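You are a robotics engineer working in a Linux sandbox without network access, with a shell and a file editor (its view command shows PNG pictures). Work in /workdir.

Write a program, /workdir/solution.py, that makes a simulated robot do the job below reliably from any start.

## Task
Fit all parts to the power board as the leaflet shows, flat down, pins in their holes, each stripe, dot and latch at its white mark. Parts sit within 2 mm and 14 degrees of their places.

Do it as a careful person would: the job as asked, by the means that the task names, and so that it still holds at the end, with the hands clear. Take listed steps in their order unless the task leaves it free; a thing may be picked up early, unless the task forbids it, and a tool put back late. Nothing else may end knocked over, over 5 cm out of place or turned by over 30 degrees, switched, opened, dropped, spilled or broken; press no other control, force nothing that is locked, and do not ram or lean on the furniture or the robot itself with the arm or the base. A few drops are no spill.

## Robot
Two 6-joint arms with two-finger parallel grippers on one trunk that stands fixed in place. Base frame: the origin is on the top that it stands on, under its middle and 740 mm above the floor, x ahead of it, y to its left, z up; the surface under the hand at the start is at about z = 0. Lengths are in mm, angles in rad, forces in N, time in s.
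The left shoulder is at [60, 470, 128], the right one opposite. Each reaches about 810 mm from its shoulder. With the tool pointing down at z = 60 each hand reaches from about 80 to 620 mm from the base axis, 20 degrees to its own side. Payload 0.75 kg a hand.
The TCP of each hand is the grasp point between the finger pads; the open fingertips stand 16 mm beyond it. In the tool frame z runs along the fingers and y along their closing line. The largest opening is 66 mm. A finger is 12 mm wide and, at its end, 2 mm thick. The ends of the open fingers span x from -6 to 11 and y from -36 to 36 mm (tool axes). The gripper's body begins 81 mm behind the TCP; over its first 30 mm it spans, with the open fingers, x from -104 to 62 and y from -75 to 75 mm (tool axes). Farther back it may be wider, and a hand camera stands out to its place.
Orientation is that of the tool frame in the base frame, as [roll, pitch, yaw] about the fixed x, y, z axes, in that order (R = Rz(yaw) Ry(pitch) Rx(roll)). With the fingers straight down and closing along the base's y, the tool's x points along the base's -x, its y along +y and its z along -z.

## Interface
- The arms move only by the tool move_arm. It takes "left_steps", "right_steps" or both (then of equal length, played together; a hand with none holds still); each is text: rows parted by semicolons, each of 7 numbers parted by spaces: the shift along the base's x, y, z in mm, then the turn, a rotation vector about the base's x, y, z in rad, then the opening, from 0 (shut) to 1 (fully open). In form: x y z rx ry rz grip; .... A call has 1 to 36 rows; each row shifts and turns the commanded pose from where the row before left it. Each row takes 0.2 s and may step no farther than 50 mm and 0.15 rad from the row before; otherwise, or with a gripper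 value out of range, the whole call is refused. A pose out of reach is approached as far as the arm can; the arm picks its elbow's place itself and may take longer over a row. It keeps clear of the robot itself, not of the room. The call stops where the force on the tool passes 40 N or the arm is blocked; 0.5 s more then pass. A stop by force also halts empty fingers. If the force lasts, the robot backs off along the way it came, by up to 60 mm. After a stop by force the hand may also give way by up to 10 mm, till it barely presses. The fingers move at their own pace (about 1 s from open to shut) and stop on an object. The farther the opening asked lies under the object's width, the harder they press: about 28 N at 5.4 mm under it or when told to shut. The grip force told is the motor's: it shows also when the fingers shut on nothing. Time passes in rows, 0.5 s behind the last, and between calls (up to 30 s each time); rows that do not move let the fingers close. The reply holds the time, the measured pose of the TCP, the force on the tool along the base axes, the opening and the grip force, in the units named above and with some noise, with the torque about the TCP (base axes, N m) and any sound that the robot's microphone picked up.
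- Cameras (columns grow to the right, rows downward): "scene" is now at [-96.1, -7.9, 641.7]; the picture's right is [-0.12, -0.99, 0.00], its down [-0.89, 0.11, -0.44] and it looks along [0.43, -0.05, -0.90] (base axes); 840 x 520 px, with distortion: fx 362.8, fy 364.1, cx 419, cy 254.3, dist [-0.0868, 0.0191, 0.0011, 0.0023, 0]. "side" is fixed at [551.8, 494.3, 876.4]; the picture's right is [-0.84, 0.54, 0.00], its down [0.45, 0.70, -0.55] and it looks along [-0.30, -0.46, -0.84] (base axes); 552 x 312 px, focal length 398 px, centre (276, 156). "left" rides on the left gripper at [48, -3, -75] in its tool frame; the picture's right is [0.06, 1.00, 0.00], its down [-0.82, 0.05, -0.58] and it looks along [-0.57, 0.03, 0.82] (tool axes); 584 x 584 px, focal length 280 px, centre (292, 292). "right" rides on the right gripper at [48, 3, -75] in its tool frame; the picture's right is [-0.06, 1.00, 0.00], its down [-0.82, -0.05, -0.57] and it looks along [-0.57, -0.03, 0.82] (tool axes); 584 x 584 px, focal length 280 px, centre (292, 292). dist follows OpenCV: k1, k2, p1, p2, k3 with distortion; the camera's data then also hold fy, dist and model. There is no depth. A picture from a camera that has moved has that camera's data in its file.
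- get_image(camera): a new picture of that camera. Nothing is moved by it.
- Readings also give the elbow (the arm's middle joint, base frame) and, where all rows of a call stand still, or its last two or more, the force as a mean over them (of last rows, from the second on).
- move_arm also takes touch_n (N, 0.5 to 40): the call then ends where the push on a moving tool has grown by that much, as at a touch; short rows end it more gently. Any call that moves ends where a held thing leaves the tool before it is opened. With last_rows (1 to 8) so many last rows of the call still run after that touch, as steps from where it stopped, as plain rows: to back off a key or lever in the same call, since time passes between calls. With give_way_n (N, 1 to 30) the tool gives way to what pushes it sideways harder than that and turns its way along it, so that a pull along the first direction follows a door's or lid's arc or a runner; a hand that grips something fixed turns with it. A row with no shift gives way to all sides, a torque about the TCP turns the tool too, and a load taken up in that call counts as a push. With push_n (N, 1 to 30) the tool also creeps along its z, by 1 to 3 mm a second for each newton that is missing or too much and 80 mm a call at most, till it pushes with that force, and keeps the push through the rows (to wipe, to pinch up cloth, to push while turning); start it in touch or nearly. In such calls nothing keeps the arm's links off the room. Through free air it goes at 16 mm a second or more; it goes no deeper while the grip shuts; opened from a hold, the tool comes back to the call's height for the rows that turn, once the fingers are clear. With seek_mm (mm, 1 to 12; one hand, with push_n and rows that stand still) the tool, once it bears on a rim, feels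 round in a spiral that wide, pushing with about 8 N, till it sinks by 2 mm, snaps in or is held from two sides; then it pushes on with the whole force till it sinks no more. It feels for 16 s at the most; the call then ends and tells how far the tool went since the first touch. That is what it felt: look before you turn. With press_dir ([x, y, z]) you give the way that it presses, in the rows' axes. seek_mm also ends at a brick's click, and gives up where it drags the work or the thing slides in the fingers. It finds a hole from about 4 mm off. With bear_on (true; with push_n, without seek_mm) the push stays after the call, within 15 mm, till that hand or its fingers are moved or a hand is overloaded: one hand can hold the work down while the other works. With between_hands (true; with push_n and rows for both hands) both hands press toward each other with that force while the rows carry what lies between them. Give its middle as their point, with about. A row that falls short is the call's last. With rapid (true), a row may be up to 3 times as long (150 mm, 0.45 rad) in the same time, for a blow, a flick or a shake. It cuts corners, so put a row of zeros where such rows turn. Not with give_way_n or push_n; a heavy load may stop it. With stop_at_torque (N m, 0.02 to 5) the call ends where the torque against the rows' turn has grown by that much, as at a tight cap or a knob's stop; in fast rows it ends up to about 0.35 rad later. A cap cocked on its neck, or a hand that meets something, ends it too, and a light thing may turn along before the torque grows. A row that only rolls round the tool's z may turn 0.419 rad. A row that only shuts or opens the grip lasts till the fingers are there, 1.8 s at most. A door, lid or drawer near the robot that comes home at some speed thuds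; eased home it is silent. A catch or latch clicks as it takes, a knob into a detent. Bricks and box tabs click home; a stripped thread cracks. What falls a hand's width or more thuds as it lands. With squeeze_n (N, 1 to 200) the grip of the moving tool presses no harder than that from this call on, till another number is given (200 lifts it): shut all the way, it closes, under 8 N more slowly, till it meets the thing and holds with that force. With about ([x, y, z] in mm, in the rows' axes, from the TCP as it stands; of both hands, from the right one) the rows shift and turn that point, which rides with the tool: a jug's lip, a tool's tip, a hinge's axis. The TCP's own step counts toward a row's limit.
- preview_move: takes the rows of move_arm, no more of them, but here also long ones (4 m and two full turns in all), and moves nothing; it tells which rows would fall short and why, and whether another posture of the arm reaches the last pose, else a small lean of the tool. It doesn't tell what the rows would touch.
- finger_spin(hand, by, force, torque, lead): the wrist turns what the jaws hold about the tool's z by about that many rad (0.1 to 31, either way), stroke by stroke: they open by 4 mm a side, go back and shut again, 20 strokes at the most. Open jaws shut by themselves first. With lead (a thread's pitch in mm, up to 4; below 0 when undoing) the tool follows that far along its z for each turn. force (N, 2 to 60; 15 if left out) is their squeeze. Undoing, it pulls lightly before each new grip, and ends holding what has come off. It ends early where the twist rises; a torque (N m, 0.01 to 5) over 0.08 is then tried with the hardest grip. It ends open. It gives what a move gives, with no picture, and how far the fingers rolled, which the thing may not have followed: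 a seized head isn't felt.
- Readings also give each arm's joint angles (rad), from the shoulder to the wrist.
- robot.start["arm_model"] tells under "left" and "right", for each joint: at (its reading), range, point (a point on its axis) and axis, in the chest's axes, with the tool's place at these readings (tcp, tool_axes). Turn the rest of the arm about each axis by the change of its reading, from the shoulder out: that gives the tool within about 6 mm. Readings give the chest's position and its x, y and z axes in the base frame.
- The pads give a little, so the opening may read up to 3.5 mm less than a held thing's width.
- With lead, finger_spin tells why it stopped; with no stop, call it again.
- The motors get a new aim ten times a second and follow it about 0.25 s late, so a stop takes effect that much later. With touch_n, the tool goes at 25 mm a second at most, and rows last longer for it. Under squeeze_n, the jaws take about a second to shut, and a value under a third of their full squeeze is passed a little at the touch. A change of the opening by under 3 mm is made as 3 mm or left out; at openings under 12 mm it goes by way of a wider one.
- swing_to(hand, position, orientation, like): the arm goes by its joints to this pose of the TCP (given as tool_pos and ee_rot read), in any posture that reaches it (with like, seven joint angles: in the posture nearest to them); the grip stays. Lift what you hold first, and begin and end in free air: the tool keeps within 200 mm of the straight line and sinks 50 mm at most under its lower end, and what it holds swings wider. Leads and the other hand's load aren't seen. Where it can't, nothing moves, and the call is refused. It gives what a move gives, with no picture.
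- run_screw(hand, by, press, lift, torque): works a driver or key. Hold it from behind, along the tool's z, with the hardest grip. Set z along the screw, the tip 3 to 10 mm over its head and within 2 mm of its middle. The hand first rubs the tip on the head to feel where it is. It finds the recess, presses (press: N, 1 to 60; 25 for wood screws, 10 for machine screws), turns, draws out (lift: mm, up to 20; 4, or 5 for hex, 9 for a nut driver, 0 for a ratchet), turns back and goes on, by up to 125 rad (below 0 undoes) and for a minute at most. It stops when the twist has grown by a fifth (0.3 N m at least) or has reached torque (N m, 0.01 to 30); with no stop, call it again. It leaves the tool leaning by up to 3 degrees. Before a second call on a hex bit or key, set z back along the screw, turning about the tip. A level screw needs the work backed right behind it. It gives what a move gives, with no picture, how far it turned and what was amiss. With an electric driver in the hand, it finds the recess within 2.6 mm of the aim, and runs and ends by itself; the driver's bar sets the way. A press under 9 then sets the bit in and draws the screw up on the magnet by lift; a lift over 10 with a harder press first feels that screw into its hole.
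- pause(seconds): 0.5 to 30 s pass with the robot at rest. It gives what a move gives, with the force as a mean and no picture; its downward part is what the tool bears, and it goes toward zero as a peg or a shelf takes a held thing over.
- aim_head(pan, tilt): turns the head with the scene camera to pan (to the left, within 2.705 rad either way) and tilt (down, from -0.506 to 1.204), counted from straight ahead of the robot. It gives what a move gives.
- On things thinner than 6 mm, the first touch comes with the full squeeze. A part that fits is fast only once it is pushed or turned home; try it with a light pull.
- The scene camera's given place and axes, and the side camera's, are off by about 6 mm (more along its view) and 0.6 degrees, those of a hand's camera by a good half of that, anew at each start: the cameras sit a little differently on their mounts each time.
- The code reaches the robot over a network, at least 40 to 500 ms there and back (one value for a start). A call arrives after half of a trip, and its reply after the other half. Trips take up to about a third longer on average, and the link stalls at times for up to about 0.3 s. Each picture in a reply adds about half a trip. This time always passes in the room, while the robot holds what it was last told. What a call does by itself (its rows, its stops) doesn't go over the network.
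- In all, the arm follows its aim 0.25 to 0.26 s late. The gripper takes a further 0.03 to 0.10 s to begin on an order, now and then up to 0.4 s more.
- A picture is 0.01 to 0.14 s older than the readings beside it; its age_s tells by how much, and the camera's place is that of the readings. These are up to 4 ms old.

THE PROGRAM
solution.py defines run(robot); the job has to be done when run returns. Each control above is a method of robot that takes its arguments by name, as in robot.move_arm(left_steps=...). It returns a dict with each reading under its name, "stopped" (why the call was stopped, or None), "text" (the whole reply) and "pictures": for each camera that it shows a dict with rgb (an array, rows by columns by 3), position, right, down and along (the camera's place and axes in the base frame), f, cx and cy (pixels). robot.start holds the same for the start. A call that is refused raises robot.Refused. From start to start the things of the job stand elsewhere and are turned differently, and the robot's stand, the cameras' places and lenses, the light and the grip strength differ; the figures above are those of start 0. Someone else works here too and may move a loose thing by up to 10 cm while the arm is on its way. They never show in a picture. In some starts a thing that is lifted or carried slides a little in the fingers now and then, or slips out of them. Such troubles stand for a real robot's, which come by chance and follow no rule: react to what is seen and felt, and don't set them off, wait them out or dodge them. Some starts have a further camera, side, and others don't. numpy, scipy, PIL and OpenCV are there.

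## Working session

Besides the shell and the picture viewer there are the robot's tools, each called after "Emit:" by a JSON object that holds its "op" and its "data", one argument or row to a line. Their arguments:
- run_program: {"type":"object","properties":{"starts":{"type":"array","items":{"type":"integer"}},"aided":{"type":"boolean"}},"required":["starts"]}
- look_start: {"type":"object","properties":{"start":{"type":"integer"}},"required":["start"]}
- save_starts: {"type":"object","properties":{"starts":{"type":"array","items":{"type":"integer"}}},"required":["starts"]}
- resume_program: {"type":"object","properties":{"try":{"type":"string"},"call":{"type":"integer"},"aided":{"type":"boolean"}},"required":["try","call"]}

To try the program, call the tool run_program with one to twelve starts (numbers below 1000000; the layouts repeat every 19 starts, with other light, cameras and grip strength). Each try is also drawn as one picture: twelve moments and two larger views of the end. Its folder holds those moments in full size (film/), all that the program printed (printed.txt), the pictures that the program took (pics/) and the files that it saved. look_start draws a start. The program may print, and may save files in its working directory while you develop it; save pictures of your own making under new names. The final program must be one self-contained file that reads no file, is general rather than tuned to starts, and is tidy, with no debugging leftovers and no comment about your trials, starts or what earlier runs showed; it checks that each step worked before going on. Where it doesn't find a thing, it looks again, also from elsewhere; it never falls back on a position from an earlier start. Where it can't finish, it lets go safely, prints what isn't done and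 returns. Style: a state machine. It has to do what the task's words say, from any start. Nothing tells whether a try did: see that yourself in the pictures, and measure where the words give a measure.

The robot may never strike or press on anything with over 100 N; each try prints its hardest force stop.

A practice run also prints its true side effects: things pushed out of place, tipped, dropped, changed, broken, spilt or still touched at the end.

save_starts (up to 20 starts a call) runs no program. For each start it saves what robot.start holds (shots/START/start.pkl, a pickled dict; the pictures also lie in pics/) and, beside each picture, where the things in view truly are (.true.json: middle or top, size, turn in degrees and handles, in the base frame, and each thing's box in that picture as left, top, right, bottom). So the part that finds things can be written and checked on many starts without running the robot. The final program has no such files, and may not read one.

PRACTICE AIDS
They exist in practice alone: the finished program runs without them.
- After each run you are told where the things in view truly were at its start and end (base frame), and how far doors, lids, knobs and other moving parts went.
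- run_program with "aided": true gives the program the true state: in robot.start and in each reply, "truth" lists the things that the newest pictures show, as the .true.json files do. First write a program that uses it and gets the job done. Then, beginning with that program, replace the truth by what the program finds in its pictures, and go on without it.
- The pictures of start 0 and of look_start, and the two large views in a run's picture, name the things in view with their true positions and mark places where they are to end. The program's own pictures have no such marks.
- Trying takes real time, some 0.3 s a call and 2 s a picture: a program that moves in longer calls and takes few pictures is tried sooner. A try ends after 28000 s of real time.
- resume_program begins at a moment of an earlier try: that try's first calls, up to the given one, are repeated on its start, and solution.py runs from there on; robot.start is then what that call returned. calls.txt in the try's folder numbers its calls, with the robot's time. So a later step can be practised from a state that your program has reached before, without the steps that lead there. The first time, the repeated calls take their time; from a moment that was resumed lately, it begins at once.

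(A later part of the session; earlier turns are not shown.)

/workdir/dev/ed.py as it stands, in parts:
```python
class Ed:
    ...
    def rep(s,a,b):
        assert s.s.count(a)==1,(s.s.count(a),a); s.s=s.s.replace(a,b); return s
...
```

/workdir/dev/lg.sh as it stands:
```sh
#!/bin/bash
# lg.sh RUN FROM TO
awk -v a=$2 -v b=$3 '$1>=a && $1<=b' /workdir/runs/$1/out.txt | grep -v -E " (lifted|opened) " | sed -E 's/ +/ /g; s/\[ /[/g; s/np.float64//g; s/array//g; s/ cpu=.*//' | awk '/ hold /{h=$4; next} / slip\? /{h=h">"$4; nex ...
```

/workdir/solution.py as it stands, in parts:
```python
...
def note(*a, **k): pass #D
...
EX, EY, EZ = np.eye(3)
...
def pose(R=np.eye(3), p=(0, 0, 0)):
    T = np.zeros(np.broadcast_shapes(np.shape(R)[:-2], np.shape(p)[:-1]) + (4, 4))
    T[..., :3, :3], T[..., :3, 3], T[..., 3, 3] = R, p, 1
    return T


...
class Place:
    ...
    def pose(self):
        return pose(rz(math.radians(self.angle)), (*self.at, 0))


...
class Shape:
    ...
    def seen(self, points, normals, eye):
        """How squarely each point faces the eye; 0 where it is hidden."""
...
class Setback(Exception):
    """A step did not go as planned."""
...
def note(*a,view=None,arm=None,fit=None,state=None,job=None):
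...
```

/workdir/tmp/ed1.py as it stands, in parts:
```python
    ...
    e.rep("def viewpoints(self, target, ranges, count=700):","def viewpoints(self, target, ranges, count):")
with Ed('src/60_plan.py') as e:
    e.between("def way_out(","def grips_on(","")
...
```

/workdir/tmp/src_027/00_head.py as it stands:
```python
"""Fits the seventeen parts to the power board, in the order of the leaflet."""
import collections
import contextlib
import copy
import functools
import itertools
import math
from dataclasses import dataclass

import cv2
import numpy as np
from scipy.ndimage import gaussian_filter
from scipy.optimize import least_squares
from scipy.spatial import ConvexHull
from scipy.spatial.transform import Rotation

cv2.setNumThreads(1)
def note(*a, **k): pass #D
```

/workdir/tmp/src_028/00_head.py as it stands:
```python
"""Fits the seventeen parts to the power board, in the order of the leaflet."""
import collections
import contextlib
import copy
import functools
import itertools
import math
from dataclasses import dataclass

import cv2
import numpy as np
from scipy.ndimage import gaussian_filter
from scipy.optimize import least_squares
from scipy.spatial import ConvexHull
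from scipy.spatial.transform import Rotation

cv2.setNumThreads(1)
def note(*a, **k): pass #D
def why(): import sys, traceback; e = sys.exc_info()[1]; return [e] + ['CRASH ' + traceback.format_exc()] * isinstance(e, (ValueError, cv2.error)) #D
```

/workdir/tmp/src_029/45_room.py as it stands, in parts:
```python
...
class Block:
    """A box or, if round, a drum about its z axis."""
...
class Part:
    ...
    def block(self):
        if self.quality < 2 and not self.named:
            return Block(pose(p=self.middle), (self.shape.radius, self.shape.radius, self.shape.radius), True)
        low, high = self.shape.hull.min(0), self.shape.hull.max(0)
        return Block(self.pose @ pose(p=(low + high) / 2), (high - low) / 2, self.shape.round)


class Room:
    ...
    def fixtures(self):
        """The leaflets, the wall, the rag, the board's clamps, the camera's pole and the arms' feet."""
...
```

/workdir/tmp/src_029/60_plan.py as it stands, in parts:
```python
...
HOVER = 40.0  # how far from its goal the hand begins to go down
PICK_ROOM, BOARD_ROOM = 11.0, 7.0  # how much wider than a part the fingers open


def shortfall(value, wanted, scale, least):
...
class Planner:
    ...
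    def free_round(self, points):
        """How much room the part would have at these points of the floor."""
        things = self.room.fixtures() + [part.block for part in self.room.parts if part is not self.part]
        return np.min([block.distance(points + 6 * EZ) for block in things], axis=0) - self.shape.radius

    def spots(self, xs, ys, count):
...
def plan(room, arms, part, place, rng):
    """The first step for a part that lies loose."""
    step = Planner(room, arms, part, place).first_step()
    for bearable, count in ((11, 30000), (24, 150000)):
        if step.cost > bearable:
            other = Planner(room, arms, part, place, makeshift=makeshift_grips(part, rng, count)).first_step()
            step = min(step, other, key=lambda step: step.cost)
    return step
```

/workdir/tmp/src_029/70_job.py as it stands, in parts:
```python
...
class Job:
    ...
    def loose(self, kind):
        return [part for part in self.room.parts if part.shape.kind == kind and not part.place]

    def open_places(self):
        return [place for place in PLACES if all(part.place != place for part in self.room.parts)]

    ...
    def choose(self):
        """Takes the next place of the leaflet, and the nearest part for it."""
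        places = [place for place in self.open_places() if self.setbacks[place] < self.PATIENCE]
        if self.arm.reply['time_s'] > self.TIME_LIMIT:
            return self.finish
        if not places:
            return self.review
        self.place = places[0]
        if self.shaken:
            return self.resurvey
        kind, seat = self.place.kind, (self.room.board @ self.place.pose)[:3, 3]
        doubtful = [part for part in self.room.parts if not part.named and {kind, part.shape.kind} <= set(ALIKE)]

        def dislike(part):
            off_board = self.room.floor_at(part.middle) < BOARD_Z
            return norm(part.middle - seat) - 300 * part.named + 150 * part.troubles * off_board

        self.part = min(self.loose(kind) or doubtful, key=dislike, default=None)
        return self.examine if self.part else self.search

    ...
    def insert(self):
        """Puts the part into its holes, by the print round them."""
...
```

```bash
cd /workdir; sed -n 280,345p src/70_job.py; bash dev/sb.sh 029
```

```text
            slit = min(self.room.slits, key=lambda slit: slit.distance(seen.pose[:3, 3]))
            part.spun = slit.distance(seen.pose[:3, 3]) < 1.5
            seen.pose = pose(turn_onto(EZ, seen.pose[:3, 2]) @ slit.pose[:3, :3], seen.pose[:3, 3])
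        part.shape, part.pose, part.quality, part.named, part.read = seen.shape, seen.pose, seen.quality, True, upright
        self.room.cloth = cloth_round(part, views)
        note(' cloth', len(self.room.cloth)) if len(self.room.cloth) else 0 #D
        return self.grasp if part.shape.kind == self.place.kind else self.choose

    def grasp(self):
        """Takes the part, keeping it in sight on the way down."""
        part, shape = self.part, self.part.shape
        step = plan(self.room, self.arms, part, self.place, self.rng)
        if step.cost == np.inf:
            raise Setback('no way to grip it')
        self.use(step.arm)
        arm, floor = self.arm, self.room.floor_round(part.middle)
        planned = moved(part.pose @ step.grip, -part.middle)
        note('plan', arm.name, 'cost %.1f' % step.cost, 'final' if step.final else 'rest %.0f' % step.end[2, 2], 'open %.1f' % step.opening, #D
             'closing', step.grip[:3, 1], 'tilt %.0f' % np.degrees(np.arccos(-(part.pose @ step.grip)[2, 2]))) #D

        def goal(height):
            return moved(planned, part.middle + height * way_out(planned))

        def sight():
            fit = follow([arm.look()], shape, part.pose, RESTING, floor=floor)
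            note(' sight q %.1f' % fit.quality, gap(fit.pose, part.pose) * [1, 1, 1, 57, 57, 57], fit=(shape.kind, fit.pose, 1)) #D
            if fit.quality > shape.poor - 0.7:
                part.pose = fit.pose
            return fit.quality

        def make_sure():
            if sight() < max(-1.5, shape.poor - 1 - 0.7 * self.setbacks[self.place]):
                self.room.failures.append(goal(0))
                raise Setback('it is not where it was')

        arm.grip = step.opening
        arm.travel(self.room.blocks(), arm.joints_for(goal(HOVER)))
        make_sure()
        arm.line(goal(16))
        make_sure()
        arm.lower(goal(0))
        miss = gap(arm.tool, goal(0))
        note(' arrived', miss[:3] @ arm.tool[:3, :3], miss[3:] * 57, 'dz %.1f' % miss[2], arm.reply[arm.name + '_wrist_force']) #D
        sight()
        if miss[2] > 3.5:
            self.room.failures.append(goal(0))
            raise Setback('the fingers did not get down')
        hold = inv(arm.tool) @ part.pose
        arm.set_grip(0)
        self.hold, self.origin = squared(shape, hold), part.pose
        self.step, self.glimpse, self.misses = None, None, 0
        note(' shut %.1f of %.1f' % (arm.opening, width_in(shape, inv(self.hold))), arm.reply[arm.name + '_grip_force']) #D
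        if not self.holding():
            self.room.failures.append(goal(0))
            raise Setback('the fingers shut on nothing')
        excess = arm.opening - width_in(shape, inv(self.hold))
        on_rag = excess > -0.65 and part.troubles < 3 and self.room.pinched(arm.tool, step.opening, margin=6)
        if on_rag or excess > 1.5:
            self.room.failures.append(goal(0))
            self.let_go(PICK_ROOM)
            part.named = bool(on_rag)
            raise Setback('the fingers have caught something else')
        return self.draw_out

    def draw_out(self):
        """Raises the part a little. Where the foam clings to it, a pull too light to lift the mat works it free."""
029_start100 1569 finish Q1 t=2860 cpu=207 real=6147
648 grasp it is not where it was[CX1]; 1541 review[Q1]; 
029_start101 1654 finish Q1 t=2912 cpu=205 real=6928
385 check nosit[K1]; 987 grasp stopped in row 1 (right hand): the force on the tool passed[C4]; 1105 stand nodrop[C4]; 1159 stand stopped in row 4 (right hand): the force on the tool passe[C4]; 1626 review[Q1]; 
029_start102 1582 finish Q1 t=2821 cpu=214 real=7272
659 stand nodrop[CX1]; 1560 review[Q1]; 
029_start104 1494 finish Q1 t=2260 cpu=199 real=5003
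526 insert no straight way[L2]; 589 insert nodrop[L2]; 733 shun[CX1]; 1474 review[Q1]; 
029_start106 1556 finish Q1 t=2737 cpu=222 real=6816
302 carry stopped in row 17 (right hand): the held thing left the too[L2]; 1292 shun[C1]; 1540 review[Q1]; 
029_start107 1509 finish C1 t=2585 cpu=200 real=5313
1466 review[Q1]; 1487 review[C1]; 
029_start108 1505 finish Q1 t=2447 cpu=206 real=5475
1483 review[Q1]; 
029_start111 1331 finish Q1 t=2091 cpu=192 real=4348
1309 review[Q1]; 
029_start95 1390 finish Q1 t=1943 cpu=191 real=4254
1364 review[Q1]; 
029_start96 1998 finish C5 t=3588 cpu=326 real=7962
355 stand nodrop[L2]; 414 stand nodrop[L2]; 1033 grasp the fingers shut on nothing[C3]; 1047 grasp no way to grip it[C3]; 1054 grasp no way to grip it[C3]; 1061 grasp no way to grip it[C3]; 1258 grasp no way to grip it[C5]; 1265 grasp no way to grip it[C5]; 1272 grasp no way to grip it[C5]; 1280 grasp no way to grip it[C5]; 1287 grasp no way to grip it[C5]; 1294 grasp no way to grip it[C5]; 1301 grasp no way to grip it[C5]; 1308 grasp no way to grip it[C5]; 1315 grasp no way to grip it[C5]; 1322 grasp no way to grip it[C5]; 1437 stand nodrop[C1]; 1786 review[Q1]; 1955 insert nodrop[C5]; 1976 review[C5]; 
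029_start97 1322 finish Q1 t=2709 cpu=180 real=6426
1304 review[Q1]; 
029_start98 1387 finish Q1 t=2482 cpu=179 real=5765
323 grasp the fingers did not get down[L2]; 716 grasp it is not where it was[T1]; 1367 review[Q1]; 
```

```bash
cd /workdir; bash lg.sh 029_start96 980 1130 | cut -c1-260; echo ......; bash lg.sh 029_start96 1230 1330 | cut -c1-200 | head -40; echo ......;  bash lg.sh 029_start96 1760 1900 | cut -c1-200 | head -40
```

```text
......
......bash: lg.sh: No such file or directory
bash: lg.sh: No such file or directory
bash: lg.sh: No such file or directory
```

```bash
cd /workdir/dev; bash lg.sh 029_start96 1000 1130 | cut -c1-260; echo ......; bash lg.sh 029_start96 1230 1330 | cut -c1-200 | head -30; echo ......;  bash lg.sh 029_start96 1786 1900 | grep -v CHECK | cut -c1-200 | head -40; cat rv.py
```

```text
1000 draw 9.7 [0.5 2. -5.1] 11.6
lift carry 1002 carry cost 0.0 final [411.3 -106.1 24. ]
insert 1004 miss [0.3 2.5 40.3 -0.8 0.1 0.1] [-9.8 -10.3 -2.8] q 1.7 32
1006 miss [0.9 -1.9 14.8 0.1 -0.1 -0.4] [2.4 2.2 3.3] q 1.7 29
1008 miss [-0. -0.5 8.5 0.2 -0.1 -0.4] [1.6 3. 2.9] q 1.9 26
1011 miss [-0.2 -0.2 -0.7 0.2 -0.4 -0.7] [2.9 1.6 7.7] q 1.7 24
1011 in after 0 0 [0. 0. 0.]
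check 1019 CHECK C2 q 2.1 tight 1.8 [-0.2 0.4 0. 0. 0. 0.8] [-0.1 0.5 -0.1 0.8 0.1 1.5] s 2.8 2.9
choose examine C3 1025 examined small capacitor q 4.1 tilt 91 [523.6 -317.1 6.6] moved [3.6 7.9 -3.5] 175 s 2.9
grasp 1025 plan right cost 46.5 rest 0 open 31.7 closing [-0.1 -0.3 -0.9] tilt 33
1027 sight q 4.6 [0.2 0.4 0. -0.3 0.6 0.4]
1029 sight q 4.4 [0.1 0.2 -0. 0.3 -0.7 0.6]
1031 arrived [-1. 0.2 -3. ] [-0. 0.3 0.5] dz 3.1 [-9.1 -4.4 11.2]
1032 sight q 3.9 [-0.2 0.1 -0. 0.1 -0.3 0.1]
1033 shut 0.0 of 25.0 24.2
1033 SETBACK grasp the fingers shut on nothing
recover search 1041 found small capacitor [('small c', (3.9), ([525., -304., 8.]))]
choose examine C3 1047 examined small capacitor q 4.5 tilt 91 [525.9 -305.3 6.7] moved [1. -1.2 -1.6] 20 s 2.8
grasp 1047 SETBACK grasp no way to grip it
recover choose examine C3 1054 examined small capacitor q 4.2 tilt 90 [525.8 -305.6 6.8] moved [-0.1 -0.2 0.1] 1 s 2.5
grasp 1054 SETBACK grasp no way to grip it
recover choose examine C3 1061 examined small capacitor q 4.2 tilt 95 [525.7 -305.1 6.6] moved [-0.2 0.5 -0.1] 5 s 2.5
grasp 1061 SETBACK grasp no way to grip it
recover choose examine C3 1068 examined small capacitor q 3.4 tilt 94 [474.7 -367.8 7. ] moved [0. 1.3 -0.6] 179 s 2.6
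grasp 1068 plan right cost 6.0 rest 1 open 23.6 closing [-0.8 0.5 0. ] tilt 44
1070 sight q 2.4 [-0.3 0.3 0. 0. -0.3 1.5]
1072 sight q 2.1 [-0.4 -0.1 -0. -0. 0.4 0.5]
1074 arrived [0.9 1.2 0.7] [0.2 0.7 -0.4] dz -1.1 [-14.1 -1.8 8.3]
1075 sight q 1.7 [-0.2 -0.3 0. 0.1 -0.6 0. ]
1076 shut 11.6 of 12.6 33.0
draw_out 1077 draw 5.6 [-2.4 0.1 -5.9] 11.6
lift 1079 spin 153 4.8 -5.0
1079 respun
carry 1079 carry cost 3.7 rest 1 [273.3 -328.1 14. ]
stand 1081 miss [1.7 -0.1 41. -0.3 -0.8 2.5] [6.9 1.9 -4. ] q 3.9 
1083 miss [0.6 -0.1 14.7 -0. 0.1 0.2] [1.2 0.4 2.2] q 3.9 
1085 miss [-0.6 -0. 9.4 -0.2 -0.1 0.1] [2.9 1.2 2.7] q 3.9 
1088 miss [-0.7 0.2 3.3 0.2 -0.1 -0.4] [2.4 0.6 5. ] q 3.9 
1090 miss [-0.6 0.1 -0.4 0. 0.9 -0.4] [-9.7 -1.3 3.4] q 3.9 
1090 in after 0 0 [2.3 -0.9 0.5]
choose examine C3 1101 examined small capacitor q 3.0 tilt 2 [273.8 -328.4 24.7] moved [0.7 -0.3 0.4] 10 s 2.9
grasp 1101 plan right cost 0.0 final open 23.6 closing [0.7 -0.7 0. ] tilt 2
1103 sight q 3.5 [0.1 0.4 -0. -0. 0. -0.1]
1105 sight q 3.0 [0.2 -0.4 0. -0. 0. -0.2]
1107 arrived [0.4 0.4 -0.4] [0. -0.3 -0.4] dz 0.4 [2. 0.1 4.6]
1108 sight q 2.4 [-0.2 0. -0. -0. 0.1 0.6]
1109 shut 11.5 of 12.6 32.8
draw_out 1110 draw 7.7 [0.2 -0.2 -6.7] 11.5
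lift carry 1112 carry cost 0.0 final [377. -106.9 24. ]
insert 1114 miss [-1.6 -1. 37.8 -0.1 -0.5 -0.6] [-7.8 -9.1 -2.2] q 1.8 28
1116 miss [2.1 0.7 16.8 0.2 -0.1 -0.2] [2. 2.1 4.1] q 1.3 19
1118 miss [1.2 0.6 9.7 -0.1 -0.1 0. ] [1.7 1.5 3.5] q 1.1 17
1121 miss [-1.9 -0.1 4.5 -0.3 -0. 0.1] [-0.3 -0.8 1.7] q 0.9 17
1123 miss [0.1 -0.1 -0.4 -0.4 0.1 0.2] [-8.2 -7. 1.3] q 0.8 15
1123 in after 0 0 [2.2 -0.2 0.4]
check 
......
carry 1231 carry cost 0.0 final [343.4 -106.6 24. ]
insert 1233 miss [-1.5 -2.1 39.5 -2. -2.2 -1.5] [-6.1 -9.3 -2.1] q 1.6>2.7 42
1235 miss [0.3 1.6 16.7 1. 0.8 -1.3] [1.1 3. 4.1] q 1.5 38
1237 miss [1.3 1. 7. 0.3 -0.1 -0.7] [1.4 2.5 3.6] q 1.7 32
1240 miss [0.1 -0.3 5. 0.5 0.4 -1.1] [0.7 -0.3 1. ] q 1.9 28
1242 miss [0.2 -0.3 4.1 0.7 0.5 -0.7] [3.3 1.9 3.8] q 2.0 29
1244 miss [0.4 -0.2 0.4 0.5 0.7 -1. ] [-3.4 -8.8 3.8] q 1.9 28
1244 in after 0 0 [-2. 1.9 -0.4]
check 1252 CHECK C4 q 2.7 tight 2.8 [0.2 0.7 0. -0. 0. -5.8] [0.2 0.8 -0.2 1.1 0.6 -6.4] s 3.0 3.0
choose examine C5 1258 examined small capacitor q 4.5 tilt 90 [526. -305.4 6.5] moved [0.4 -0.3 -0.1] 5 s 2.6
grasp 1258 SETBACK grasp no way to grip it
recover choose examine C5 1265 examined small capacitor q 4.5 tilt 91 [525.4 -305.1 6.6] moved [-0.6 0.3 0.1] 2 s 2.8
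grasp 1265 SETBACK grasp no way to grip it
recover choose examine C5 1272 examined small capacitor q 4.3 tilt 91 [525.3 -305. 6.8] moved [-0.1 0.1 0.2] 1 s 2.7
grasp 1272 SETBACK grasp no way to grip it
recover choose examine C5 1280 examined small capacitor q 4.4 tilt 91 [525.9 -305.2 6.7] moved [0.6 -0.2 -0.1] 2 s 2.8
grasp 1280 SETBACK grasp no way to grip it
recover choose examine C5 1287 examined small capacitor q 4.3 tilt 92 [525.8 -305. 6.4] moved [-0.1 0.3 -0.3] 1 s 2.7
grasp 1287 SETBACK grasp no way to grip it
recover choose examine C5 1294 examined small capacitor q 4.4 tilt 90 [525.7 -305.1 6.3] moved [-0.1 -0.1 -0.1] 3 s 2.8
grasp 1294 SETBACK grasp no way to grip it
recover choose examine C5 1301 examined small capacitor q 4.5 tilt 91 [525.6 -305. 6.5] moved [-0.1 0.1 0.2] 1 s 2.7
grasp 1301 SETBACK grasp no way to grip it
recover choose examine C5 1308 examined small capacitor q 4.4 tilt 91 [525.4 -304.9 6.7] moved [-0.2 0. 0.2] 2 s 2.8
grasp 1308 SETBACK grasp no way to grip it
recover choose examine C5 1315 examined small capacitor q 4.3 tilt 90 [525.1 -305.4 6.5] moved [-0.3 -0.5 -0.2] 2 s 2.8
grasp 1315 SETBACK grasp no way to grip it
recover choose examine C5 1322 examined small capacitor q 4.7 tilt 92 [526. -305.1 6.4] moved [0.9 0.3 -0.1] 5 s 2.8
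grasp 1322 SETBACK grasp no way to grip it
recover choose examine C1 1330 examined bulk capacitor q 3.6 tilt 91 [361.8 313.2 12.3] moved [-0.4 -0.7 -0. ] 2 s 3.0
......
choose examine C5 1815 examined small capacitor q 4.2 tilt 91 [525.2 -305.5 6.9] moved [-0.7 -0.4 0.5] 5 s 2.8
grasp 1815 plan right cost 19.5 rest 0 open 33.6 closing [0.1 0.4 -0.9] tilt 30
1817 sight q 3.9 [-0.4 0.2 -0. 0.4 -0.8 0.8]
1819 sight q 3.8 [-0. -0. 0. 0.1 -0.2 0.1]
1821 arrived [-1.1 -0.6 -0.1] [0.2 -0.1 0. ] dz 0.7 [1.5 1.6 3.2]
1822 sight q 3.5 [-0.3 -0. -0. -0.6 1. -0. ]
1823 shut 23.9 of 25.0 33.7
draw_out 1824 draw 7.8 [-1. 0.8 -5.9] 23.9
lift 1826 spin 3 0.7 0.7
carry 1826 carry cost 8.8 rest 0 [276.8 -245. 20.3]
set_down 1828 miss [-0.5 -0.1 42.6 0.8 -0.1 0.6] [6.8 5.4 -1.5] q 3.8 
1830 miss [-0.5 2.6 12.1 -1.5 0. 0.1] [1.9 0.3 4.4] q 3.7 
1832 down [0.6 3.6 0.3 -0.7 0.1 -0.2] [1.4 1. 5.1]
choose examine C5 1842 examined small capacitor q 3.7 tilt 91 [283.6 -243.1 20.3] moved [-3.9 -3. 0.2] 15 s 2.7
grasp 1842 plan right cost 6.2 rest 1 open 23.6 closing [-0.6 0.8 0. ] tilt 41
1844 sight q 4.7 [-0.3 0.1 0. -0.1 -0. -0.5]
1846 sight q 4.9 [0.2 -0.6 -0. -0.6 -0.2 0.4]
1848 arrived [0.3 0.5 0.2] [-0.2 -0.2 -0.6] dz -0.0 [3.5 0.8 3.5]
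1849 sight q 4.8 [-0.5 -0.1 -0. 0.2 0.1 -0.5]
1850 shut 11.6 of 12.6 33.3
draw_out 1851 draw 8.5 [1.9 0.5 -4.7] 11.6
lift 1853 spin 3 3.3 3.3
carry 1853 carry cost 3.9 rest 1 [443.1 -326.2 14. ]
stand 1855 miss [1.3 -1.5 39.3 -0.2 0.1 0. ] [-9.5 -1.1 1. ] q 3.6 
1857 miss [-0.6 1.1 15.9 -0.2 -0.2 -0.2] [2.6 -0.2 2.9] q 3.4 
1859 miss [-2.3 1.2 9. 0.1 -0.2 0.1] [2.5 -0.1 2. ] q 2.8 
1862 miss [-1.4 1.5 4.4 0.2 0.2 0.5] [-7.8 -0.3 3.5] q 2.1 
1864 miss [1.6 -0.1 -0.4 -0.7 -0.4 0.4] [-7. -1.6 3.7] q 1.4 
1864 in after 0 0 [-1. 2.1 0.3]
choose examine C5 1875 examined small capacitor q 3.0 tilt 0 [443.9 -323.9 24.5] moved [-1.7 1.7 0.6] 2 s 2.9
grasp 1875 plan right cost 0.0 final open 23.6 closing [0.4 -0.9 0. ] tilt 0
1877 sight q 3.6 [-0.1 0.3 0. 0. 0. -0.1]
1879 sight q 3.0 [0.1 -0. 0. 0. 0. -1.7]
1881 arrived [0.2 -0.3 1.1] [0. 0.2 -0.3] dz -1.1 [2.8 1.1 2.8]
1882 sight q 2.6 [-0.2 0. 0. 0. 0. -0.9]
1883 shut 11.6 of 12.6 33.0
draw_out 1884 draw 9.3 [2.2 1. -3.3] 11.6
lift carry 1886 carry cost 0.0 final [308.9 -106.4 24. ]
insert 1888 miss [-4.3 -2. 42.9 -0.6 0.1 1.1] [-6. -9. -2.4] q 2.2 23
1890 miss [4. 1.6 13.9 0.4 0.4 -0.8] [0.7 2.2 3.7] q 1.9 13
"""Helpers to look at a run: views by call number, overlays of fits."""
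from data import *
def records(run):
    f=open(f'/workdir/runs/{run}/rec.pkl','rb')
    while True:
        try: yield pickle.load(f)
        except Exception: return
def loadrun(run):
    R=list(records(run)); files=sorted([f for f in glob.glob(f'/workdir/runs/{run}/pics/*.png') if f.endswith(('left.png','right.png'))],key=lambda f:int(os.path.basename(f).split('_')[0]))
    files=[f for f in files if int(os.path.basename(f).split('_')[0])>0]
    vs=[r for r in R if r[0]=='view']; files=files[len(files)-len(vs):] if len(files)>len(vs) else files
    V={}
    for r,f in zip(vs,files):
        v=Lazy(); v.__dict__.update(r[3]); v.file=f; v.name=r[2]; v.n=r[1]; V[r[1]]=v
    return R,V
class Lazy(View):
    def __init__(s): pass
    def rgb(s): return np.ascontiguousarray(cv2.imread(s.file)[:,:,::-1])
def full(v,scale=1):
    im=np.ascontiguousarray(cv2.resize(v.rgb[::-1,::-1,::-1],None,fx=scale,fy=scale,interpolation=cv2.INTER_AREA if scale<1 else cv2.INTER_CUBIC)); cv2.putText(im,str(v.n),(3,14),0,.5,(0,255,255)); return im
def state_at(R,n):
    return [r for r in R if r[0]=='state' and r[1]<=n][-1]
def job_at(run,R,n):
    """A Job loaded from the last state record at or before call n."""
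    ns={}; ns.update(globals()); exec(open('/workdir/dev/harness.py').read().split('def note')[0].split('SPY=None')[1].split('\n',1)[1],ns)
    s=run.split('start')[1]; st=pickle.load(open('/workdir/shots/0/start.pkl','rb'))
    job=Job(Fake(st)); r=state_at(R,n); ns['load'](job,r[4]); return job
if __name__=='__main__':
    # rv.py RUN full n n n | rv.py RUN fit n n n (all views of the fit)
    R,V=loadrun(sys.argv[1]); mode=sys.argv[2]; ns=[int(x) for x in sys.argv[3:]]; ims=[]
    if mode in('full','half'):
        ims=[full(V[max(k for k in V if k<=n)],1 if mode=='full' else .6) for n in ns]; cols=3 if mode=='full' else 4
    else:
        for r in R:
            if r[0]=='fit' and r[1] in ns:
                kind,T,k=r[3]
                for v in [V[n] for n in sorted(V) if n<=r[1]][-k:]:
                    ims+=[overlay(v,shapes()[kind],T,230,shapes()[kind].radius+9,text=f'{v.n} {r[2][:14]}',lines=l) for l in ((0,1) if mode=='fit' else (1,))]
        cols=6
    mont(ims,'/workdir/tmp/a.png',min(cols,len(ims)),False)
```

```bash
cd /workdir/dev; export PYTHONPATH=.:../tmp:$PYTHONPATH; python3 rv.py 029_start96 half 1021 1023 1025 1029 1032 1045 1047 1821; cat ../src/45_room.py
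```

```text
# ---------------------------------------------------------------- what is in the way

MAT_Z, FOAM_Z = 8.0, 14.0
MAT_HALF, FOAM_HALF, FOAM_X, FOAM_Y = (150.0, 320.0), (119.0, 81.0), -5.0, 235.0
LEAFLET = pose(ry(math.radians(30)), (168.5, 0, 0))  # on the station, with its x into the sheet
AMPLE = 15.0  # a clearance that is as good as any


@dataclass
class Block:
    """A box or, if round, a drum about its z axis."""
    pose: np.ndarray
    half: np.ndarray
    round: bool = False

    def __post_init__(self):
        self.half = np.array(self.half, float)
        self.span = abs(self.pose[:3, :3]) @ self.half

    def distance(self, points):
        """How far the points are outside; negative inside."""
        local = abs((points - self.pose[:3, 3]) @ self.pose[:3, :3])
        if self.round:
            local[..., 0], local[..., 1] = np.hypot(local[..., 0], local[..., 1]), 0
        local -= self.half
        return lengths(local.clip(0)) + local.max(-1).clip(None, 0)


def slab(frame, half, top, at=(0, 0), is_round=False):
    """A block that reaches from far under the table up to top."""
    return Block(pose(rz(yaw_of(frame)), (*carry(frame, (*at, 0))[:2], top - 1000)), (*half, 1000), is_round)


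def clearance(blocks, points, radii=0.0):
    """The least gap between the blocks and each set of balls, up to AMPLE."""
    flat = points.reshape(-1, 3)
    radii = np.broadcast_to(radii, points.shape[:-1]).ravel()
    low, high = (np.ascontiguousarray(flat.T + sign * (radii + AMPLE)) for sign in (-1, 1))
    gaps = np.full(len(flat), AMPLE)
    for block in blocks:
        near = np.flatnonzero(low[2] < block.pose[2, 3] + block.span[2])
        for axis in (0, 1):
            middle, span = block.pose[axis, 3], block.span[axis]
            near = near[(low[axis, near] < middle + span) & (high[axis, near] > middle - span)]
        if len(near):
            gaps[near] = np.minimum(gaps[near], block.distance(flat[near]) - radii[near])
    return gaps.reshape(points.shape[:-1]).min(-1)


@functools.cache
def hand_balls():
    """Balls that cover the shut hand and its margin: places, radii and how each moves as it opens."""
    balls = []
    for sign, back in itertools.product((-1, 1), (0, 3, 7, 11, 16, 22, 29, 37, 46, 56, 66, 76, 87)):
        half = min(5.5 + 0.33 * back, 25)
        balls += [(FINGER_X + x, sign * y, FINGER_TIP - back, 0.05 * back, sign / 2)
                  for x in np.linspace(-half, half, 3 if back < 10 else 4) for y in (0.07 * back, 2 + 0.28 * back)]
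    rail = [*zip(*grid((-25, -8, 10, 27), np.linspace(-76, 76, 11), [-71])),
            *zip(*grid((-25, 27), np.linspace(-76, 76, 7), [-105]))]
    camera = zip(*grid((38, 60), (-10, 10), (-70, -95)))
    housing = [(x, y, z) for x, z in ((-45, -100), (-62, -97), (-75, -91), (-87, -86), (-97, -102), (-106, -117),
                                      (-85, -130)) for y in (-23, -8, 8, 23)]
    balls += [(*point, 4, 0) for point in (*rail, *camera, *housing)]
    balls += [(0, 0, z, 42, 0) for z in (-130, -165, -200, -235)]
    balls = np.array(balls, float)
    return balls[:, :3], balls[:, 3], balls[:, 4:] * EY


@dataclass(eq=False)
class Part:
    shape: Shape
    pose: np.ndarray
    quality: float = 0.0  # of the fit that gave its pose
    sharpness: float = 0.0
    named: bool = False  # whether a close look has borne out its kind
    read: bool = False  # whether its way round was read from above
    spun: bool = True  # whether its turn about its own axis is known
    troubles: int = 0  # how many setbacks came while it was worked on
    place: Place = None  # once it is fitted

    @property
    def middle(self):
        return carry(self.pose, self.shape.middle)

    @property
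    def block(self):
        if self.quality < 2 and not self.named:
            return Block(pose(p=self.middle), (self.shape.radius, self.shape.radius, self.shape.radius), True)
        low, high = self.shape.hull.min(0), self.shape.hull.max(0)
        return Block(self.pose @ pose(p=(low + high) / 2), (high - low) / 2, self.shape.round)


class Room:
    """The work station, the board and the parts, as far as they are known."""

    def __init__(self, station, board):
        self.station, self.board, self.parts, self.slits = station, board, [], []
        self.bench = station  # where the station's mat lay at first, among the things that are fixed
        self.failures = []  # the tool's poses at which a step went wrong
        self.cloth = np.zeros((0, 3))  # points of the rag beside the part that is to be taken

    def shift_board(self, board):
        self.board = board
        for part in self.parts:
            if part.place:
                part.pose = board @ part.place.pose

    def shift_station(self, station):
        """The mat takes along what lies on it."""
        slide = station @ inv(self.station)
        for part in self.parts:
            if self.floor_at(part.middle) > 0:
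                part.pose = slide @ part.pose
        self.station, self.board = station, slide @ self.board

    def hidden(self, part, ups):
        """How much the other parts hide this one from each of these directions, from 0 to about 1."""
        others = [other.block for other in self.parts if other is not part]
        return (1 - clearance(others, part.middle + ups[:, None] * np.arange(10, 65, 6)[:, None]) / 8).clip(0) ** 2

    def pinched(self, tools, openings, margin=2.0):
        """How many points of the rag the fingers would sweep up as they shut at each of these poses."""
        x, y, z = np.moveaxis(carry(inv(tools), self.cloth) - (FINGER_X, 0, FINGER_TIP), -1, 0)
        inside = (abs(x) < 5.5 - 0.33 * z + margin) & (abs(y) < np.asarray(openings)[..., None] / 2 + margin)
        return (inside & (-25 < z) & (z < margin)).sum(-1)

    def floors(self):
        """The table, the mat, the two foams and the board in its holder."""
        return [slab(pose(), (2000, 2000), 0), slab(self.station, MAT_HALF, MAT_Z),
                *(slab(self.station, FOAM_HALF, FOAM_Z, (FOAM_X, y)) for y in (-FOAM_Y, FOAM_Y)),
                slab(self.board, BOARD_HALF + 14, BOARD_Z)]

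    def floor_at(self, points):
        below = np.asarray(points) * [1, 1, 0] - 20 * EZ
        return np.max([(floor.pose[2, 3] + floor.half[2]) * (floor.distance(below) < 0)
                       for floor in self.floors()], axis=0)

    def floor_round(self, point):
        """The lowest floor that a part near this point may rest on."""
        return float(self.floor_at(point + 8 * rz(np.arange(8) * np.pi / 4)[:, :, 0]).min())

    def fixtures(self):
        """The leaflets, the wall, the rag, the board's clamps, the camera's pole and the arms' feet."""
        return [Block(self.bench @ LEAFLET @ pose(p=(200, 0, 0)), (200, 2000, 2000)),
                slab(self.bench, (2000, 200), 900, (0, -765)),
                slab(self.bench, (150, 120), 45, (0, 510)),
                *(slab(self.board, (7, 7), BOARD_Z + 5, at) for at in corners_of(*-BOARD_HALF, *BOARD_HALF)),
                Block(pose(), (42, 42, 2000), True), slab(pose(), (56, 56), 25, is_round=True),
                *(slab(pose(p=shoulder(side)), (110, 110), 170, is_round=True) for side in SIDES.values())]

    def blocks(self, *without):
        return self.floors() + self.fixtures() + [part.block for part in self.parts if part not in without]
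```

View /workdir/tmp/a.png

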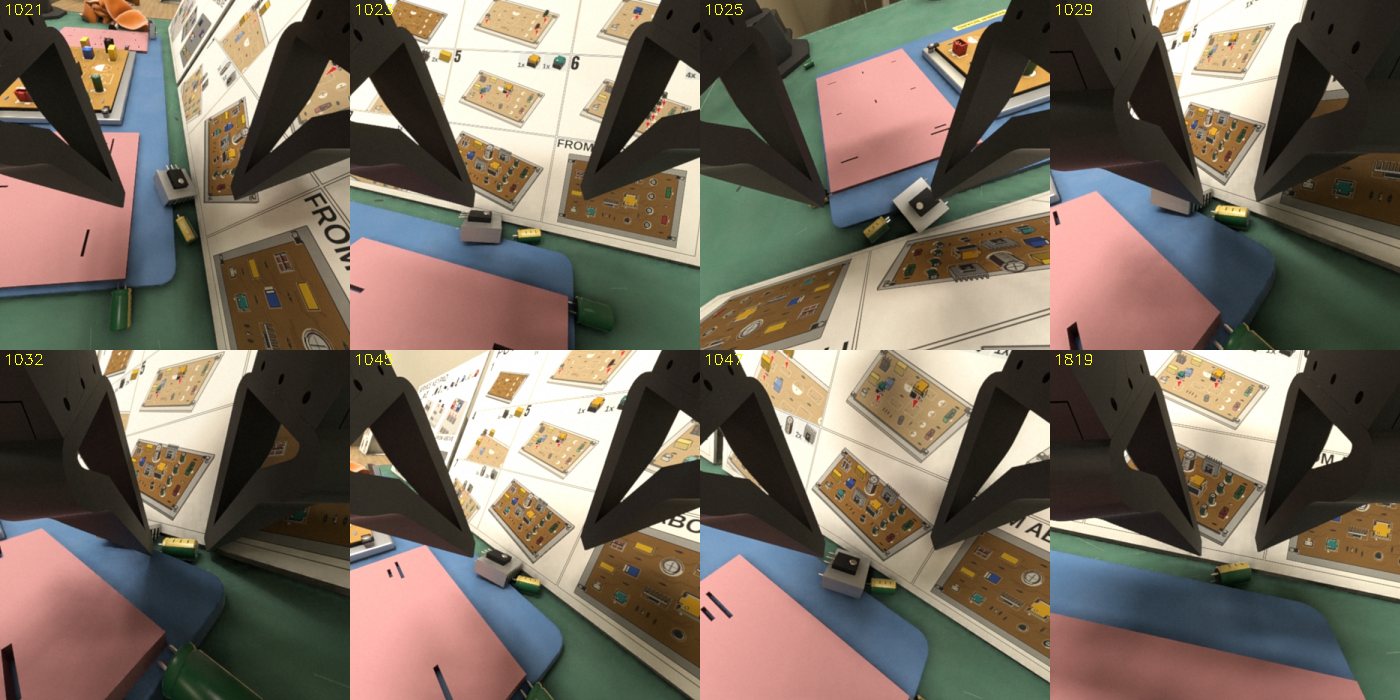

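```bash
cd /workdir; cat dev/harness.py; cat dev/build.py; cat src/00_head.py; grep -h -E " plan (left|right) cost" runs/02[5-9]_start*/out.txt | awk '$5>18' | wc -l; for f in runs/02[5-9]_start*/out.txt; do awk -v f=$(dirname $f | xargs basename) '/ plan (left|right) cost/ && $5>18 {print f, $1, $5} /no way to grip/{n++} END{if(n) print f, "noway", n}' $f; done; cat tmp/z3.py
```

```text
import pickle, time, os, glob, traceback
np.set_printoptions(precision=1,suppress=True,linewidth=190)
class Spy:
    def __init__(s,robot): s.r=robot; s.start=robot.start; s.Refused=robot.Refused; s.n=0; s.t=robot.start['time_s']
    def __getattr__(s,name):
        def f(**k):
            s.n+=1; out=getattr(s.r,name)(**k); s.truth=out.get('truth') or getattr(s,'truth0',None); s.truth0=s.truth; s.t=out.get('time_s',s.t)
            if REC and 'left_tool_pos' in out: pickle.dump(('call',s.n,name,k,{a:b for a,b in out.items() if a not in('pictures','text','truth')}),REC)
            if out.get('stopped') or 'out of reach' in out.get('text',''): note('STOP',str(out.get('stopped'))[:150],'REACH' if 'out of reach' in out['text'] else '')
            return out
        return f
MAXSET=21; SEEN=[]; SPY=None; OUT=None; REC=None; T0=time.time(); STOP_AFTER=int(os.environ.get('STOP_AFTER',99))
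def dump(job):
    ix=lambda L,x: None if x not in L else L.index(x)
    return dict(arms=[{k:v for k,v in a.__dict__.items() if k not in('robot','reply')} for a in job.arms],slits=[(b.pose,b.half) for b in job.room.slits],failures=job.room.failures,cloth=job.room.cloth,station=job.room.station,board=job.room.board,
        parts=[dict(p.__dict__,shape=p.shape.kind,place=ix(PLACES,p.place)) for p in job.room.parts],arm=ix(job.arms,job.arm),place=ix(PLACES,job.place),part=ix(job.room.parts,job.part),
        hold=job.hold,step=job.step and dict(job.step.__dict__,arm=job.arms.index(job.step.arm)),bench=job.room.bench,extra={k:getattr(job,k) for k in('origin','misses','dropped','shaken','reviews')},sheet=job.print.sheets[0.5] if not any(SEEN) else None,keys=job.print.keys)
def load(job,d):
    at=lambda L,i: None if i is None else L[i]
    for a,v in zip(job.arms,d['arms']): a.__dict__.update(v)
    job.room=Room(d['station'],d['board']); job.room.parts=[Part(**dict(p,shape=shapes()[p['shape']],place=at(PLACES,p['place']))) for p in d['parts']]
    job.room.slits=[Block(*b) for b in d['slits']]; job.room.failures=d['failures']; job.room.cloth=d.get('cloth',job.room.cloth)
    job.arm,job.place,job.part,job.hold=at(job.arms,d['arm']),at(PLACES,d['place']),at(job.room.parts,d['part']),d['hold']
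    job.room.bench=d.get('bench',d['station']); job.__dict__.update(d['extra'] or {})
    job.step=d['step'] and Step(**dict(d['step'],arm=job.arms[d['step']['arm']]))
def note(*a,view=None,arm=None,fit=None,state=None,job=None):
    if SPY is None: return
    if view is not None: pickle.dump(('view',SPY.n,arm,{k:v for k,v in view.__dict__.items() if k!='rgb'}),REC)
    if fit is not None: pickle.dump(('fit',SPY.n,a[0],fit),REC)
    if state is not None:
        a=('==',state.__name__,job.place.label if job.place else '','t=%.0f cpu=%.0f real=%.0f'%(SPY.t,time.process_time(),time.time()-T0))
        if job.room and job.room.parts: pickle.dump(('state',SPY.n,SPY.t,state.__name__,dump(job)),REC); SEEN.append(1)
        if state.__name__=='choose' and sum(bool(p.place) for p in job.room.parts)>=LIMIT: raise SystemExit
        if job.setbacks[job.place]>=MAXSET or time.time()-T0>REAL or os.path.exists('/workdir/STOP'): raise SystemExit
    if a: print(SPY.n,*[np.array(x) if isinstance(x,list) and x and isinstance(x[0],float) else x for x in a],file=OUT,flush=True)
    REC.flush()
def records(run):
    f=open(f'/workdir/runs/{run}/rec.pkl','rb')
    while True:
        try: yield pickle.load(f)
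        except EOFError: return
def run(robot):
    global SPY,OUT,REC
    SPY=Spy(robot); OUT=open('out.txt','w'); REC=open('rec.pkl','wb'); job=Job(SPY)
    if robot.start['time_s']>0:
        r=[r for r in records(RESUME[0]) if r[0]=='state' and r[1]==RESUME[1]][-1]; load(job,r[4]); SPY.n=r[1]; f=next(q for q in records(RESUME[0]) if q[0]=='state')[4]
        if f.get('sheet') is not None: job.print.sheets[0.5],job.print.keys,job.print.letters=f['sheet'],f['keys'],[]
        job.prepare=getattr(job,r[3])
    try: job.run()
    except SystemExit: pass
    except Exception: note('CRASH',traceback.format_exc()); print(traceback.format_exc()[-600:])
    print('fitted',sum(bool(p.place) for p in job.room.parts),'setbacks',sum(job.setbacks.values()),'cpu %.0f'%time.process_time(),'rss %.0f'%(__import__('resource').getrusage(0).ru_maxrss/1024))
import glob,sys,re
def core(debug=True):
    s=''.join(open(f).read() for f in sorted(glob.glob('/workdir/src/[0-9]*.py')))
    if not debug: s=''.join(l for l in s.splitlines(True) if not l.rstrip().endswith('#D'))
    return s
if __name__=='__main__':
    s=core()
    open('/workdir/dev/core.py','w').write(s)
    if len(sys.argv)>1:
        s=core(False) if sys.argv[1]=='final' else s+'\n\n'+open(sys.argv[1]).read()
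        open('/workdir/solution.py','w').write(s)
    compile(s,'s','exec'); print(len(s.splitlines()),'lines')
"""Fits the seventeen parts to the power board, in the order of the leaflet.

The arms are first calibrated on the board's print, and the parts are found by their shapes and colours. Each part is
then examined from close by, rested and taken anew until it is held from above, led into its holes by the hand's
camera, and checked. The state machine is the class Job, at the end.
"""
import collections
import contextlib
import copy
import functools
import itertools
import math
from dataclasses import dataclass

import cv2
import numpy as np
from scipy.ndimage import gaussian_filter
from scipy.optimize import least_squares
from scipy.spatial import ConvexHull
from scipy.spatial.transform import Rotation

cv2.setNumThreads(1)
def note(*a, **k): pass #D
def why(): import sys, traceback; e = sys.exc_info()[1]; return [e] + ['CRASH ' + traceback.format_exc()] * isinstance(e, (ValueError, cv2.error)) #D
64
025_start39 239 18.3
025_start39 noway 8
025_start40 312 18.3
025_start40 339 18.1
025_start40 1353 20.6
025_start42 336 18.2
025_start43 300 18.3
025_start44 346 18.4
025_start45 337 19.4
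025_start46 337 19.0
025_start46 1599 19.7
025_start46 noway 4
025_start47 166 19.5
025_start47 284 21.0
025_start49 283 18.3
026_start50 324 18.6
026_start51 301 18.7
026_start52 417 18.4
026_start54 279 18.8
026_start55 1381 20.0
026_start55 1467 18.2
026_start56 295 18.5
026_start57 435 18.9
026_start58 1377 19.7
026_start63 264 18.5
026_start63 273 18.7
026_start65 360 19.0
026_start65 1193 22.1
027_start61 326 18.1
027_start61 897 18.9
027_start62 341 18.3
027_start64 302 19.6
027_start66 167 22.8
027_start67 356 25.5
027_start68 292 18.2
027_start69 422 18.4
027_start70 301 18.3
027_start70 578 18.3
027_start71 336 18.3
027_start77 243 18.1
027_start77 1127 31.1
027_start79 537 18.7
028_start72 322 18.1
028_start73 277 19.3
028_start75 271 18.7
028_start76 411 18.6
028_start80 327 18.2
028_start82 269 18.5
028_start84 305 18.3
028_start84 1165 30.4
028_start86 402 23.5
028_start88 327 18.6
028_start90 329 18.5
029_start100 351 18.3
029_start101 264 18.5
029_start102 300 19.1
029_start104 180 19.9
029_start104 304 20.9
029_start106 290 18.4
029_start107 324 18.5
029_start108 304 18.4
029_start111 288 18.7
029_start95 298 18.6
029_start96 248 18.5
029_start96 1025 46.5
029_start96 1815 19.5
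029_start96 noway 13
from rv import *
import core
run='028_start88'; R,V=loadrun(run)
n=[r for r in R if r[0]=='state'][0][1]; job=job_at(run,R,n); old=job.room.parts; job.room.parts=[]; job.place=None
vs=[V[k] for k in sorted(V) if k<=n]
for v in vs:
    a=job.arms[int(v.name=='right')]; v.tool,v.gain=a.tool_at(v.q),a.gain; v.pose=v.tool@a.mount
job.views=vs; print(gap(job.station_in(vs),job.room.station).round(2)); job.survey()
print(len(old),len(job.room.parts),[round(min(norm(p.middle-o.middle) for o in old),1) for p in job.room.parts])
print(job.seek_board(vs[3]) is not None)
job=job_at(run,R,1311); views=[V[k] for k in sorted(V) if k<=1311][-3:]; print(len(cloth_round(job.part,views)))
f=locate(views,job.part.shape,job.part.middle,12,0,job.rng); print(f.quality,f.sharpness)
```

```bash
cd /workdir; python3 - <<'E'
import sys; sys.path.insert(0,'dev')
from ed import Ed
with Ed('src/45_room.py') as e:
    e.rep("""        self.cloth = np.zeros((0, 3))  # points of the rag beside the part that is to be taken
""","""        self.cloth = np.zeros((0, 3))  # points of the rag beside the part that is to be taken
        self.keep_free = []  # the space round a part for whose sake another is being put aside
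""")
with Ed('src/60_plan.py') as e:
    e.rep("""        things = self.room.fixtures() + [part.block for part in self.room.parts if part is not self.part]
        return np.min([block.distance(points + 6 * EZ) for block in things], axis=0) - self.shape.radius
""","""        others = [part.block for part in self.room.parts if part is not self.part]
        things = self.room.fixtures() + self.room.keep_free + others
        return np.min([block.distance(points + 6 * EZ) for block in things], axis=0) - self.shape.radius
""")
    e.rep("""how much wider than a part the fingers open
""","""how much wider than a part the fingers open
AWKWARD = 24.0  # the cost from which a plan is a poor one
""")
    e.rep("((11, 30000), (24, 150000))","((11, 30000), (AWKWARD, 150000))")
with Ed('src/70_job.py') as e:
    e.rep("""        self.place = places[0]
""","""        self.place, self.room.keep_free = places[0], []
""")
    e.rep("""        part.shape, part.pose, part.quality, part.named, part.read = seen.shape, seen.pose, seen.quality, True, upright
""","""        part.shape, part.pose, part.quality, part.named = seen.shape, seen.pose, seen.quality, True
        part.read = upright and not self.room.keep_free  # a part that isn't read is rested before it is fitted
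""")
    e.rep("""    def grasp(self):
""","""    def make_way(self, cost):
        \"\"\"Turns to a loose part that keeps the hand from the one in turn, to put it aside; tells whether any does.\"\"\"
        middle, room = self.part.middle, copy.copy(self.room)
        movable = [(part.block.distance(middle), part, place) for place in self.open_places()
                   for part in self.loose(place.kind) if part is not self.part and part.troubles < 3]
        distance, other, place = min(movable, key=lambda choice: choice[0], default=(np.inf, None, None))
        room.parts = [part for part in room.parts if part is not other]
        if distance > 50 or plan(room, self.arms, self.part, self.place, self.rng).cost >= cost - 6:
            return False
        note('make way', other.shape.kind, other.middle, 'cost %.1f' % cost) #D
        self.setbacks[self.place] += 1
        self.part, self.place, self.room.keep_free = other, place, [Block(pose(p=middle), (50, 50, 50), True)]
        return True

    def grasp(self):
""")
    e.rep("""        step = plan(self.room, self.arms, part, self.place, self.rng)
        if step.cost == np.inf:
            raise Setback('no way to grip it')
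""","""        step = plan(self.room, self.arms, part, self.place, self.rng)
        if step.cost > AWKWARD and not self.room.keep_free and self.make_way(step.cost):
            return self.examine
        if step.cost == np.inf:
            raise Setback('no way to grip it')
""")
E
diff <(cat tmp/src_029/*.py) <(cat src/*.py) | head -70; tail -50 solution.py | grep -n -E "^(LIMIT|REAL|RESUME)|LIMIT=|RESUME=" ; ls dev/*.sh dev/h*.py; grep -n "LIMIT=" -r dev/*.py dev/*.sh tmp/*.py | head; grep -n -E "^ *(1024|1025|1026|1257|1258|1259)\b" runs/029_start96/calls.txt | cut -c1-150; head -3 runs/029_start96/calls.txt | cut -c1-150
```

```text
1212a1213
>         self.keep_free = []  # the space round a part for whose sake another is being put aside
1753a1755
> AWKWARD = 24.0  # the cost from which a plan is a poor one
1905c1907,1908
<         things = self.room.fixtures() + [part.block for part in self.room.parts if part is not self.part]
---
>         others = [part.block for part in self.room.parts if part is not self.part]
>         things = self.room.fixtures() + self.room.keep_free + others
2006c2009
<     for bearable, count in ((11, 30000), (24, 150000)):
---
>     for bearable, count in ((11, 30000), (AWKWARD, 150000)):
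2229c2232
<         self.place = places[0]
---
>         self.place, self.room.keep_free = places[0], []
2293c2296,2297
<         part.shape, part.pose, part.quality, part.named, part.read = seen.shape, seen.pose, seen.quality, True, upright
---
>         part.shape, part.pose, part.quality, part.named = seen.shape, seen.pose, seen.quality, True
>         part.read = upright and not self.room.keep_free  # a part that isn't read is rested before it is fitted
2297a2302,2315
>     def make_way(self, cost):
>         """Turns to a loose part that keeps the hand from the one in turn, to put it aside; tells whether any does."""
>         middle, room = self.part.middle, copy.copy(self.room)
>         movable = [(part.block.distance(middle), part, place) for place in self.open_places()
>                    for part in self.loose(place.kind) if part is not self.part and part.troubles < 3]
>         distance, other, place = min(movable, key=lambda choice: choice[0], default=(np.inf, None, None))
>         room.parts = [part for part in room.parts if part is not other]
>         if distance > 50 or plan(room, self.arms, self.part, self.place, self.rng).cost >= cost - 6:
>             return False
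>         note('make way', other.shape.kind, other.middle, 'cost %.1f' % cost) #D
>         self.setbacks[self.place] += 1
>         self.part, self.place, self.room.keep_free = other, place, [Block(pose(p=middle), (50, 50, 50), True)]
>         return True
> 
2301a2320,2321
>         if step.cost > AWKWARD and not self.room.keep_free and self.make_way(step.cost):
>             return self.examine
50:LIMIT=99; REAL=9000; RESUME=('',0)
dev/go.sh
dev/harness.py
dev/hv.py
dev/lg.sh
dev/sb.sh
dev/go.sh:3:cd /workdir/dev; rm -f /workdir/STOP; (cat harness.py; echo "LIMIT=$1; REAL=$2; RESUME=('$3',${4:-0})"; cat ${5:-/dev/null}) > /workdir/tmp/h.py; python3 build.py /workdir/tmp/h.py
tmp/h.py:53:LIMIT=99; REAL=9000; RESUME=('',0)
1024:1024 1946.1 s move_arm
1025:1025 1946.3 s get_image
1026:1026 1957.9 s move_arm
1257:1257 2363.6 s move_arm
1258:1258 2363.8 s get_image
1259:1259 2368.3 s pause
1 2.0 s swing_to
2 3.8 s swing_to
3 5.2 s aim_head
```

```bash
cd /workdir; nproc; for d in $(ls -d runs/0[0-2]*_start* | awk -F_ '{c[$1]++; l[$1]=$0} END{for(k in c) if(c[k]<=2) print l[k]}' | sort); do echo "$d first=$(head -1 $d/out.txt 2>/dev/null | cut -c1-70) last=$(grep ' == ' $d/out.txt 2>/dev/null| tail -1 | cut -c1-70) birth=$(stat -c %w $d | cut -c12-19) outbirth=$(stat -c %w $d/out.txt 2>/dev/null| cut -c12-19) end=$(stat -c %y $d | cut -c12-19)"; done
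```

```text
2
runs/002_start2 first= last= birth=17:48:29 outbirth= end=17:48:29
runs/003_start0 first= last= birth=17:49:45 outbirth= end=17:50:49
runs/005_start0 first=swing 1.6 [ 0.     0.003  0.02  -0.006  0.002 -0.001] [] [] last= birth=18:03:45 outbirth=18:03:46 end=18:05:31
runs/006_start0 first=[0.6 0.  0. ] [-0.6 -0.1  6.2] [ -3. -12.  -1.] [ -1. -17.   7.   3.   last= birth=18:07:07 outbirth=18:07:08 end=18:11:51
runs/008_start1 first=left calib [0.75 0.59 0.73 0.2  0.95 0.49 0.46 0.84] [-0.    0.   -0.3 last= birth=18:43:50 outbirth=18:44:19 end=18:49:48
runs/009_start4 first=[  0.   -11.19 -65.01   0.    76.2    0.  ] last= birth=18:51:35 outbirth=18:51:38 end=18:55:16
runs/016_start2 first=104 == grasp CN2 t=184 cpu=2 real=154 last=166 == grasp CN2 t=258 cpu=4 real=264 birth=22:18:53 outbirth=22:21:26 end=22:25:02
runs/017_start2 first=104 == grasp CN2 t=184 cpu=2 real=2 last=104 == grasp CN2 t=184 cpu=2 real=2 birth=22:27:42 outbirth=22:27:43 end=22:29:28
runs/018_start2 first=104 == grasp CN2 t=184 cpu=2 real=2 last=104 == grasp CN2 t=184 cpu=2 real=2 birth=22:30:38 outbirth=22:30:40 end=22:38:36
runs/019_start2 first=104 == grasp CN2 t=184 cpu=2 real=2 last=104 == grasp CN2 t=184 cpu=2 real=2 birth=22:39:33 outbirth=22:39:35 end=22:53:28
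runs/020_start2 first=104 == grasp CN2 t=184 cpu=2 real=2 last=165 == grasp CN3 t=313 cpu=5 real=142 birth=22:56:55 outbirth=22:56:57 end=23:07:00
runs/023_start27 first=249 == stand CN3 t=414 cpu=2 real=537 last=249 == stand CN3 t=414 cpu=2 real=537 birth=00:31:55 outbirth=00:40:52 end=00:47:47
runs/024_start0 first= last= birth=00:53:34 outbirth= end=00:54:16
```

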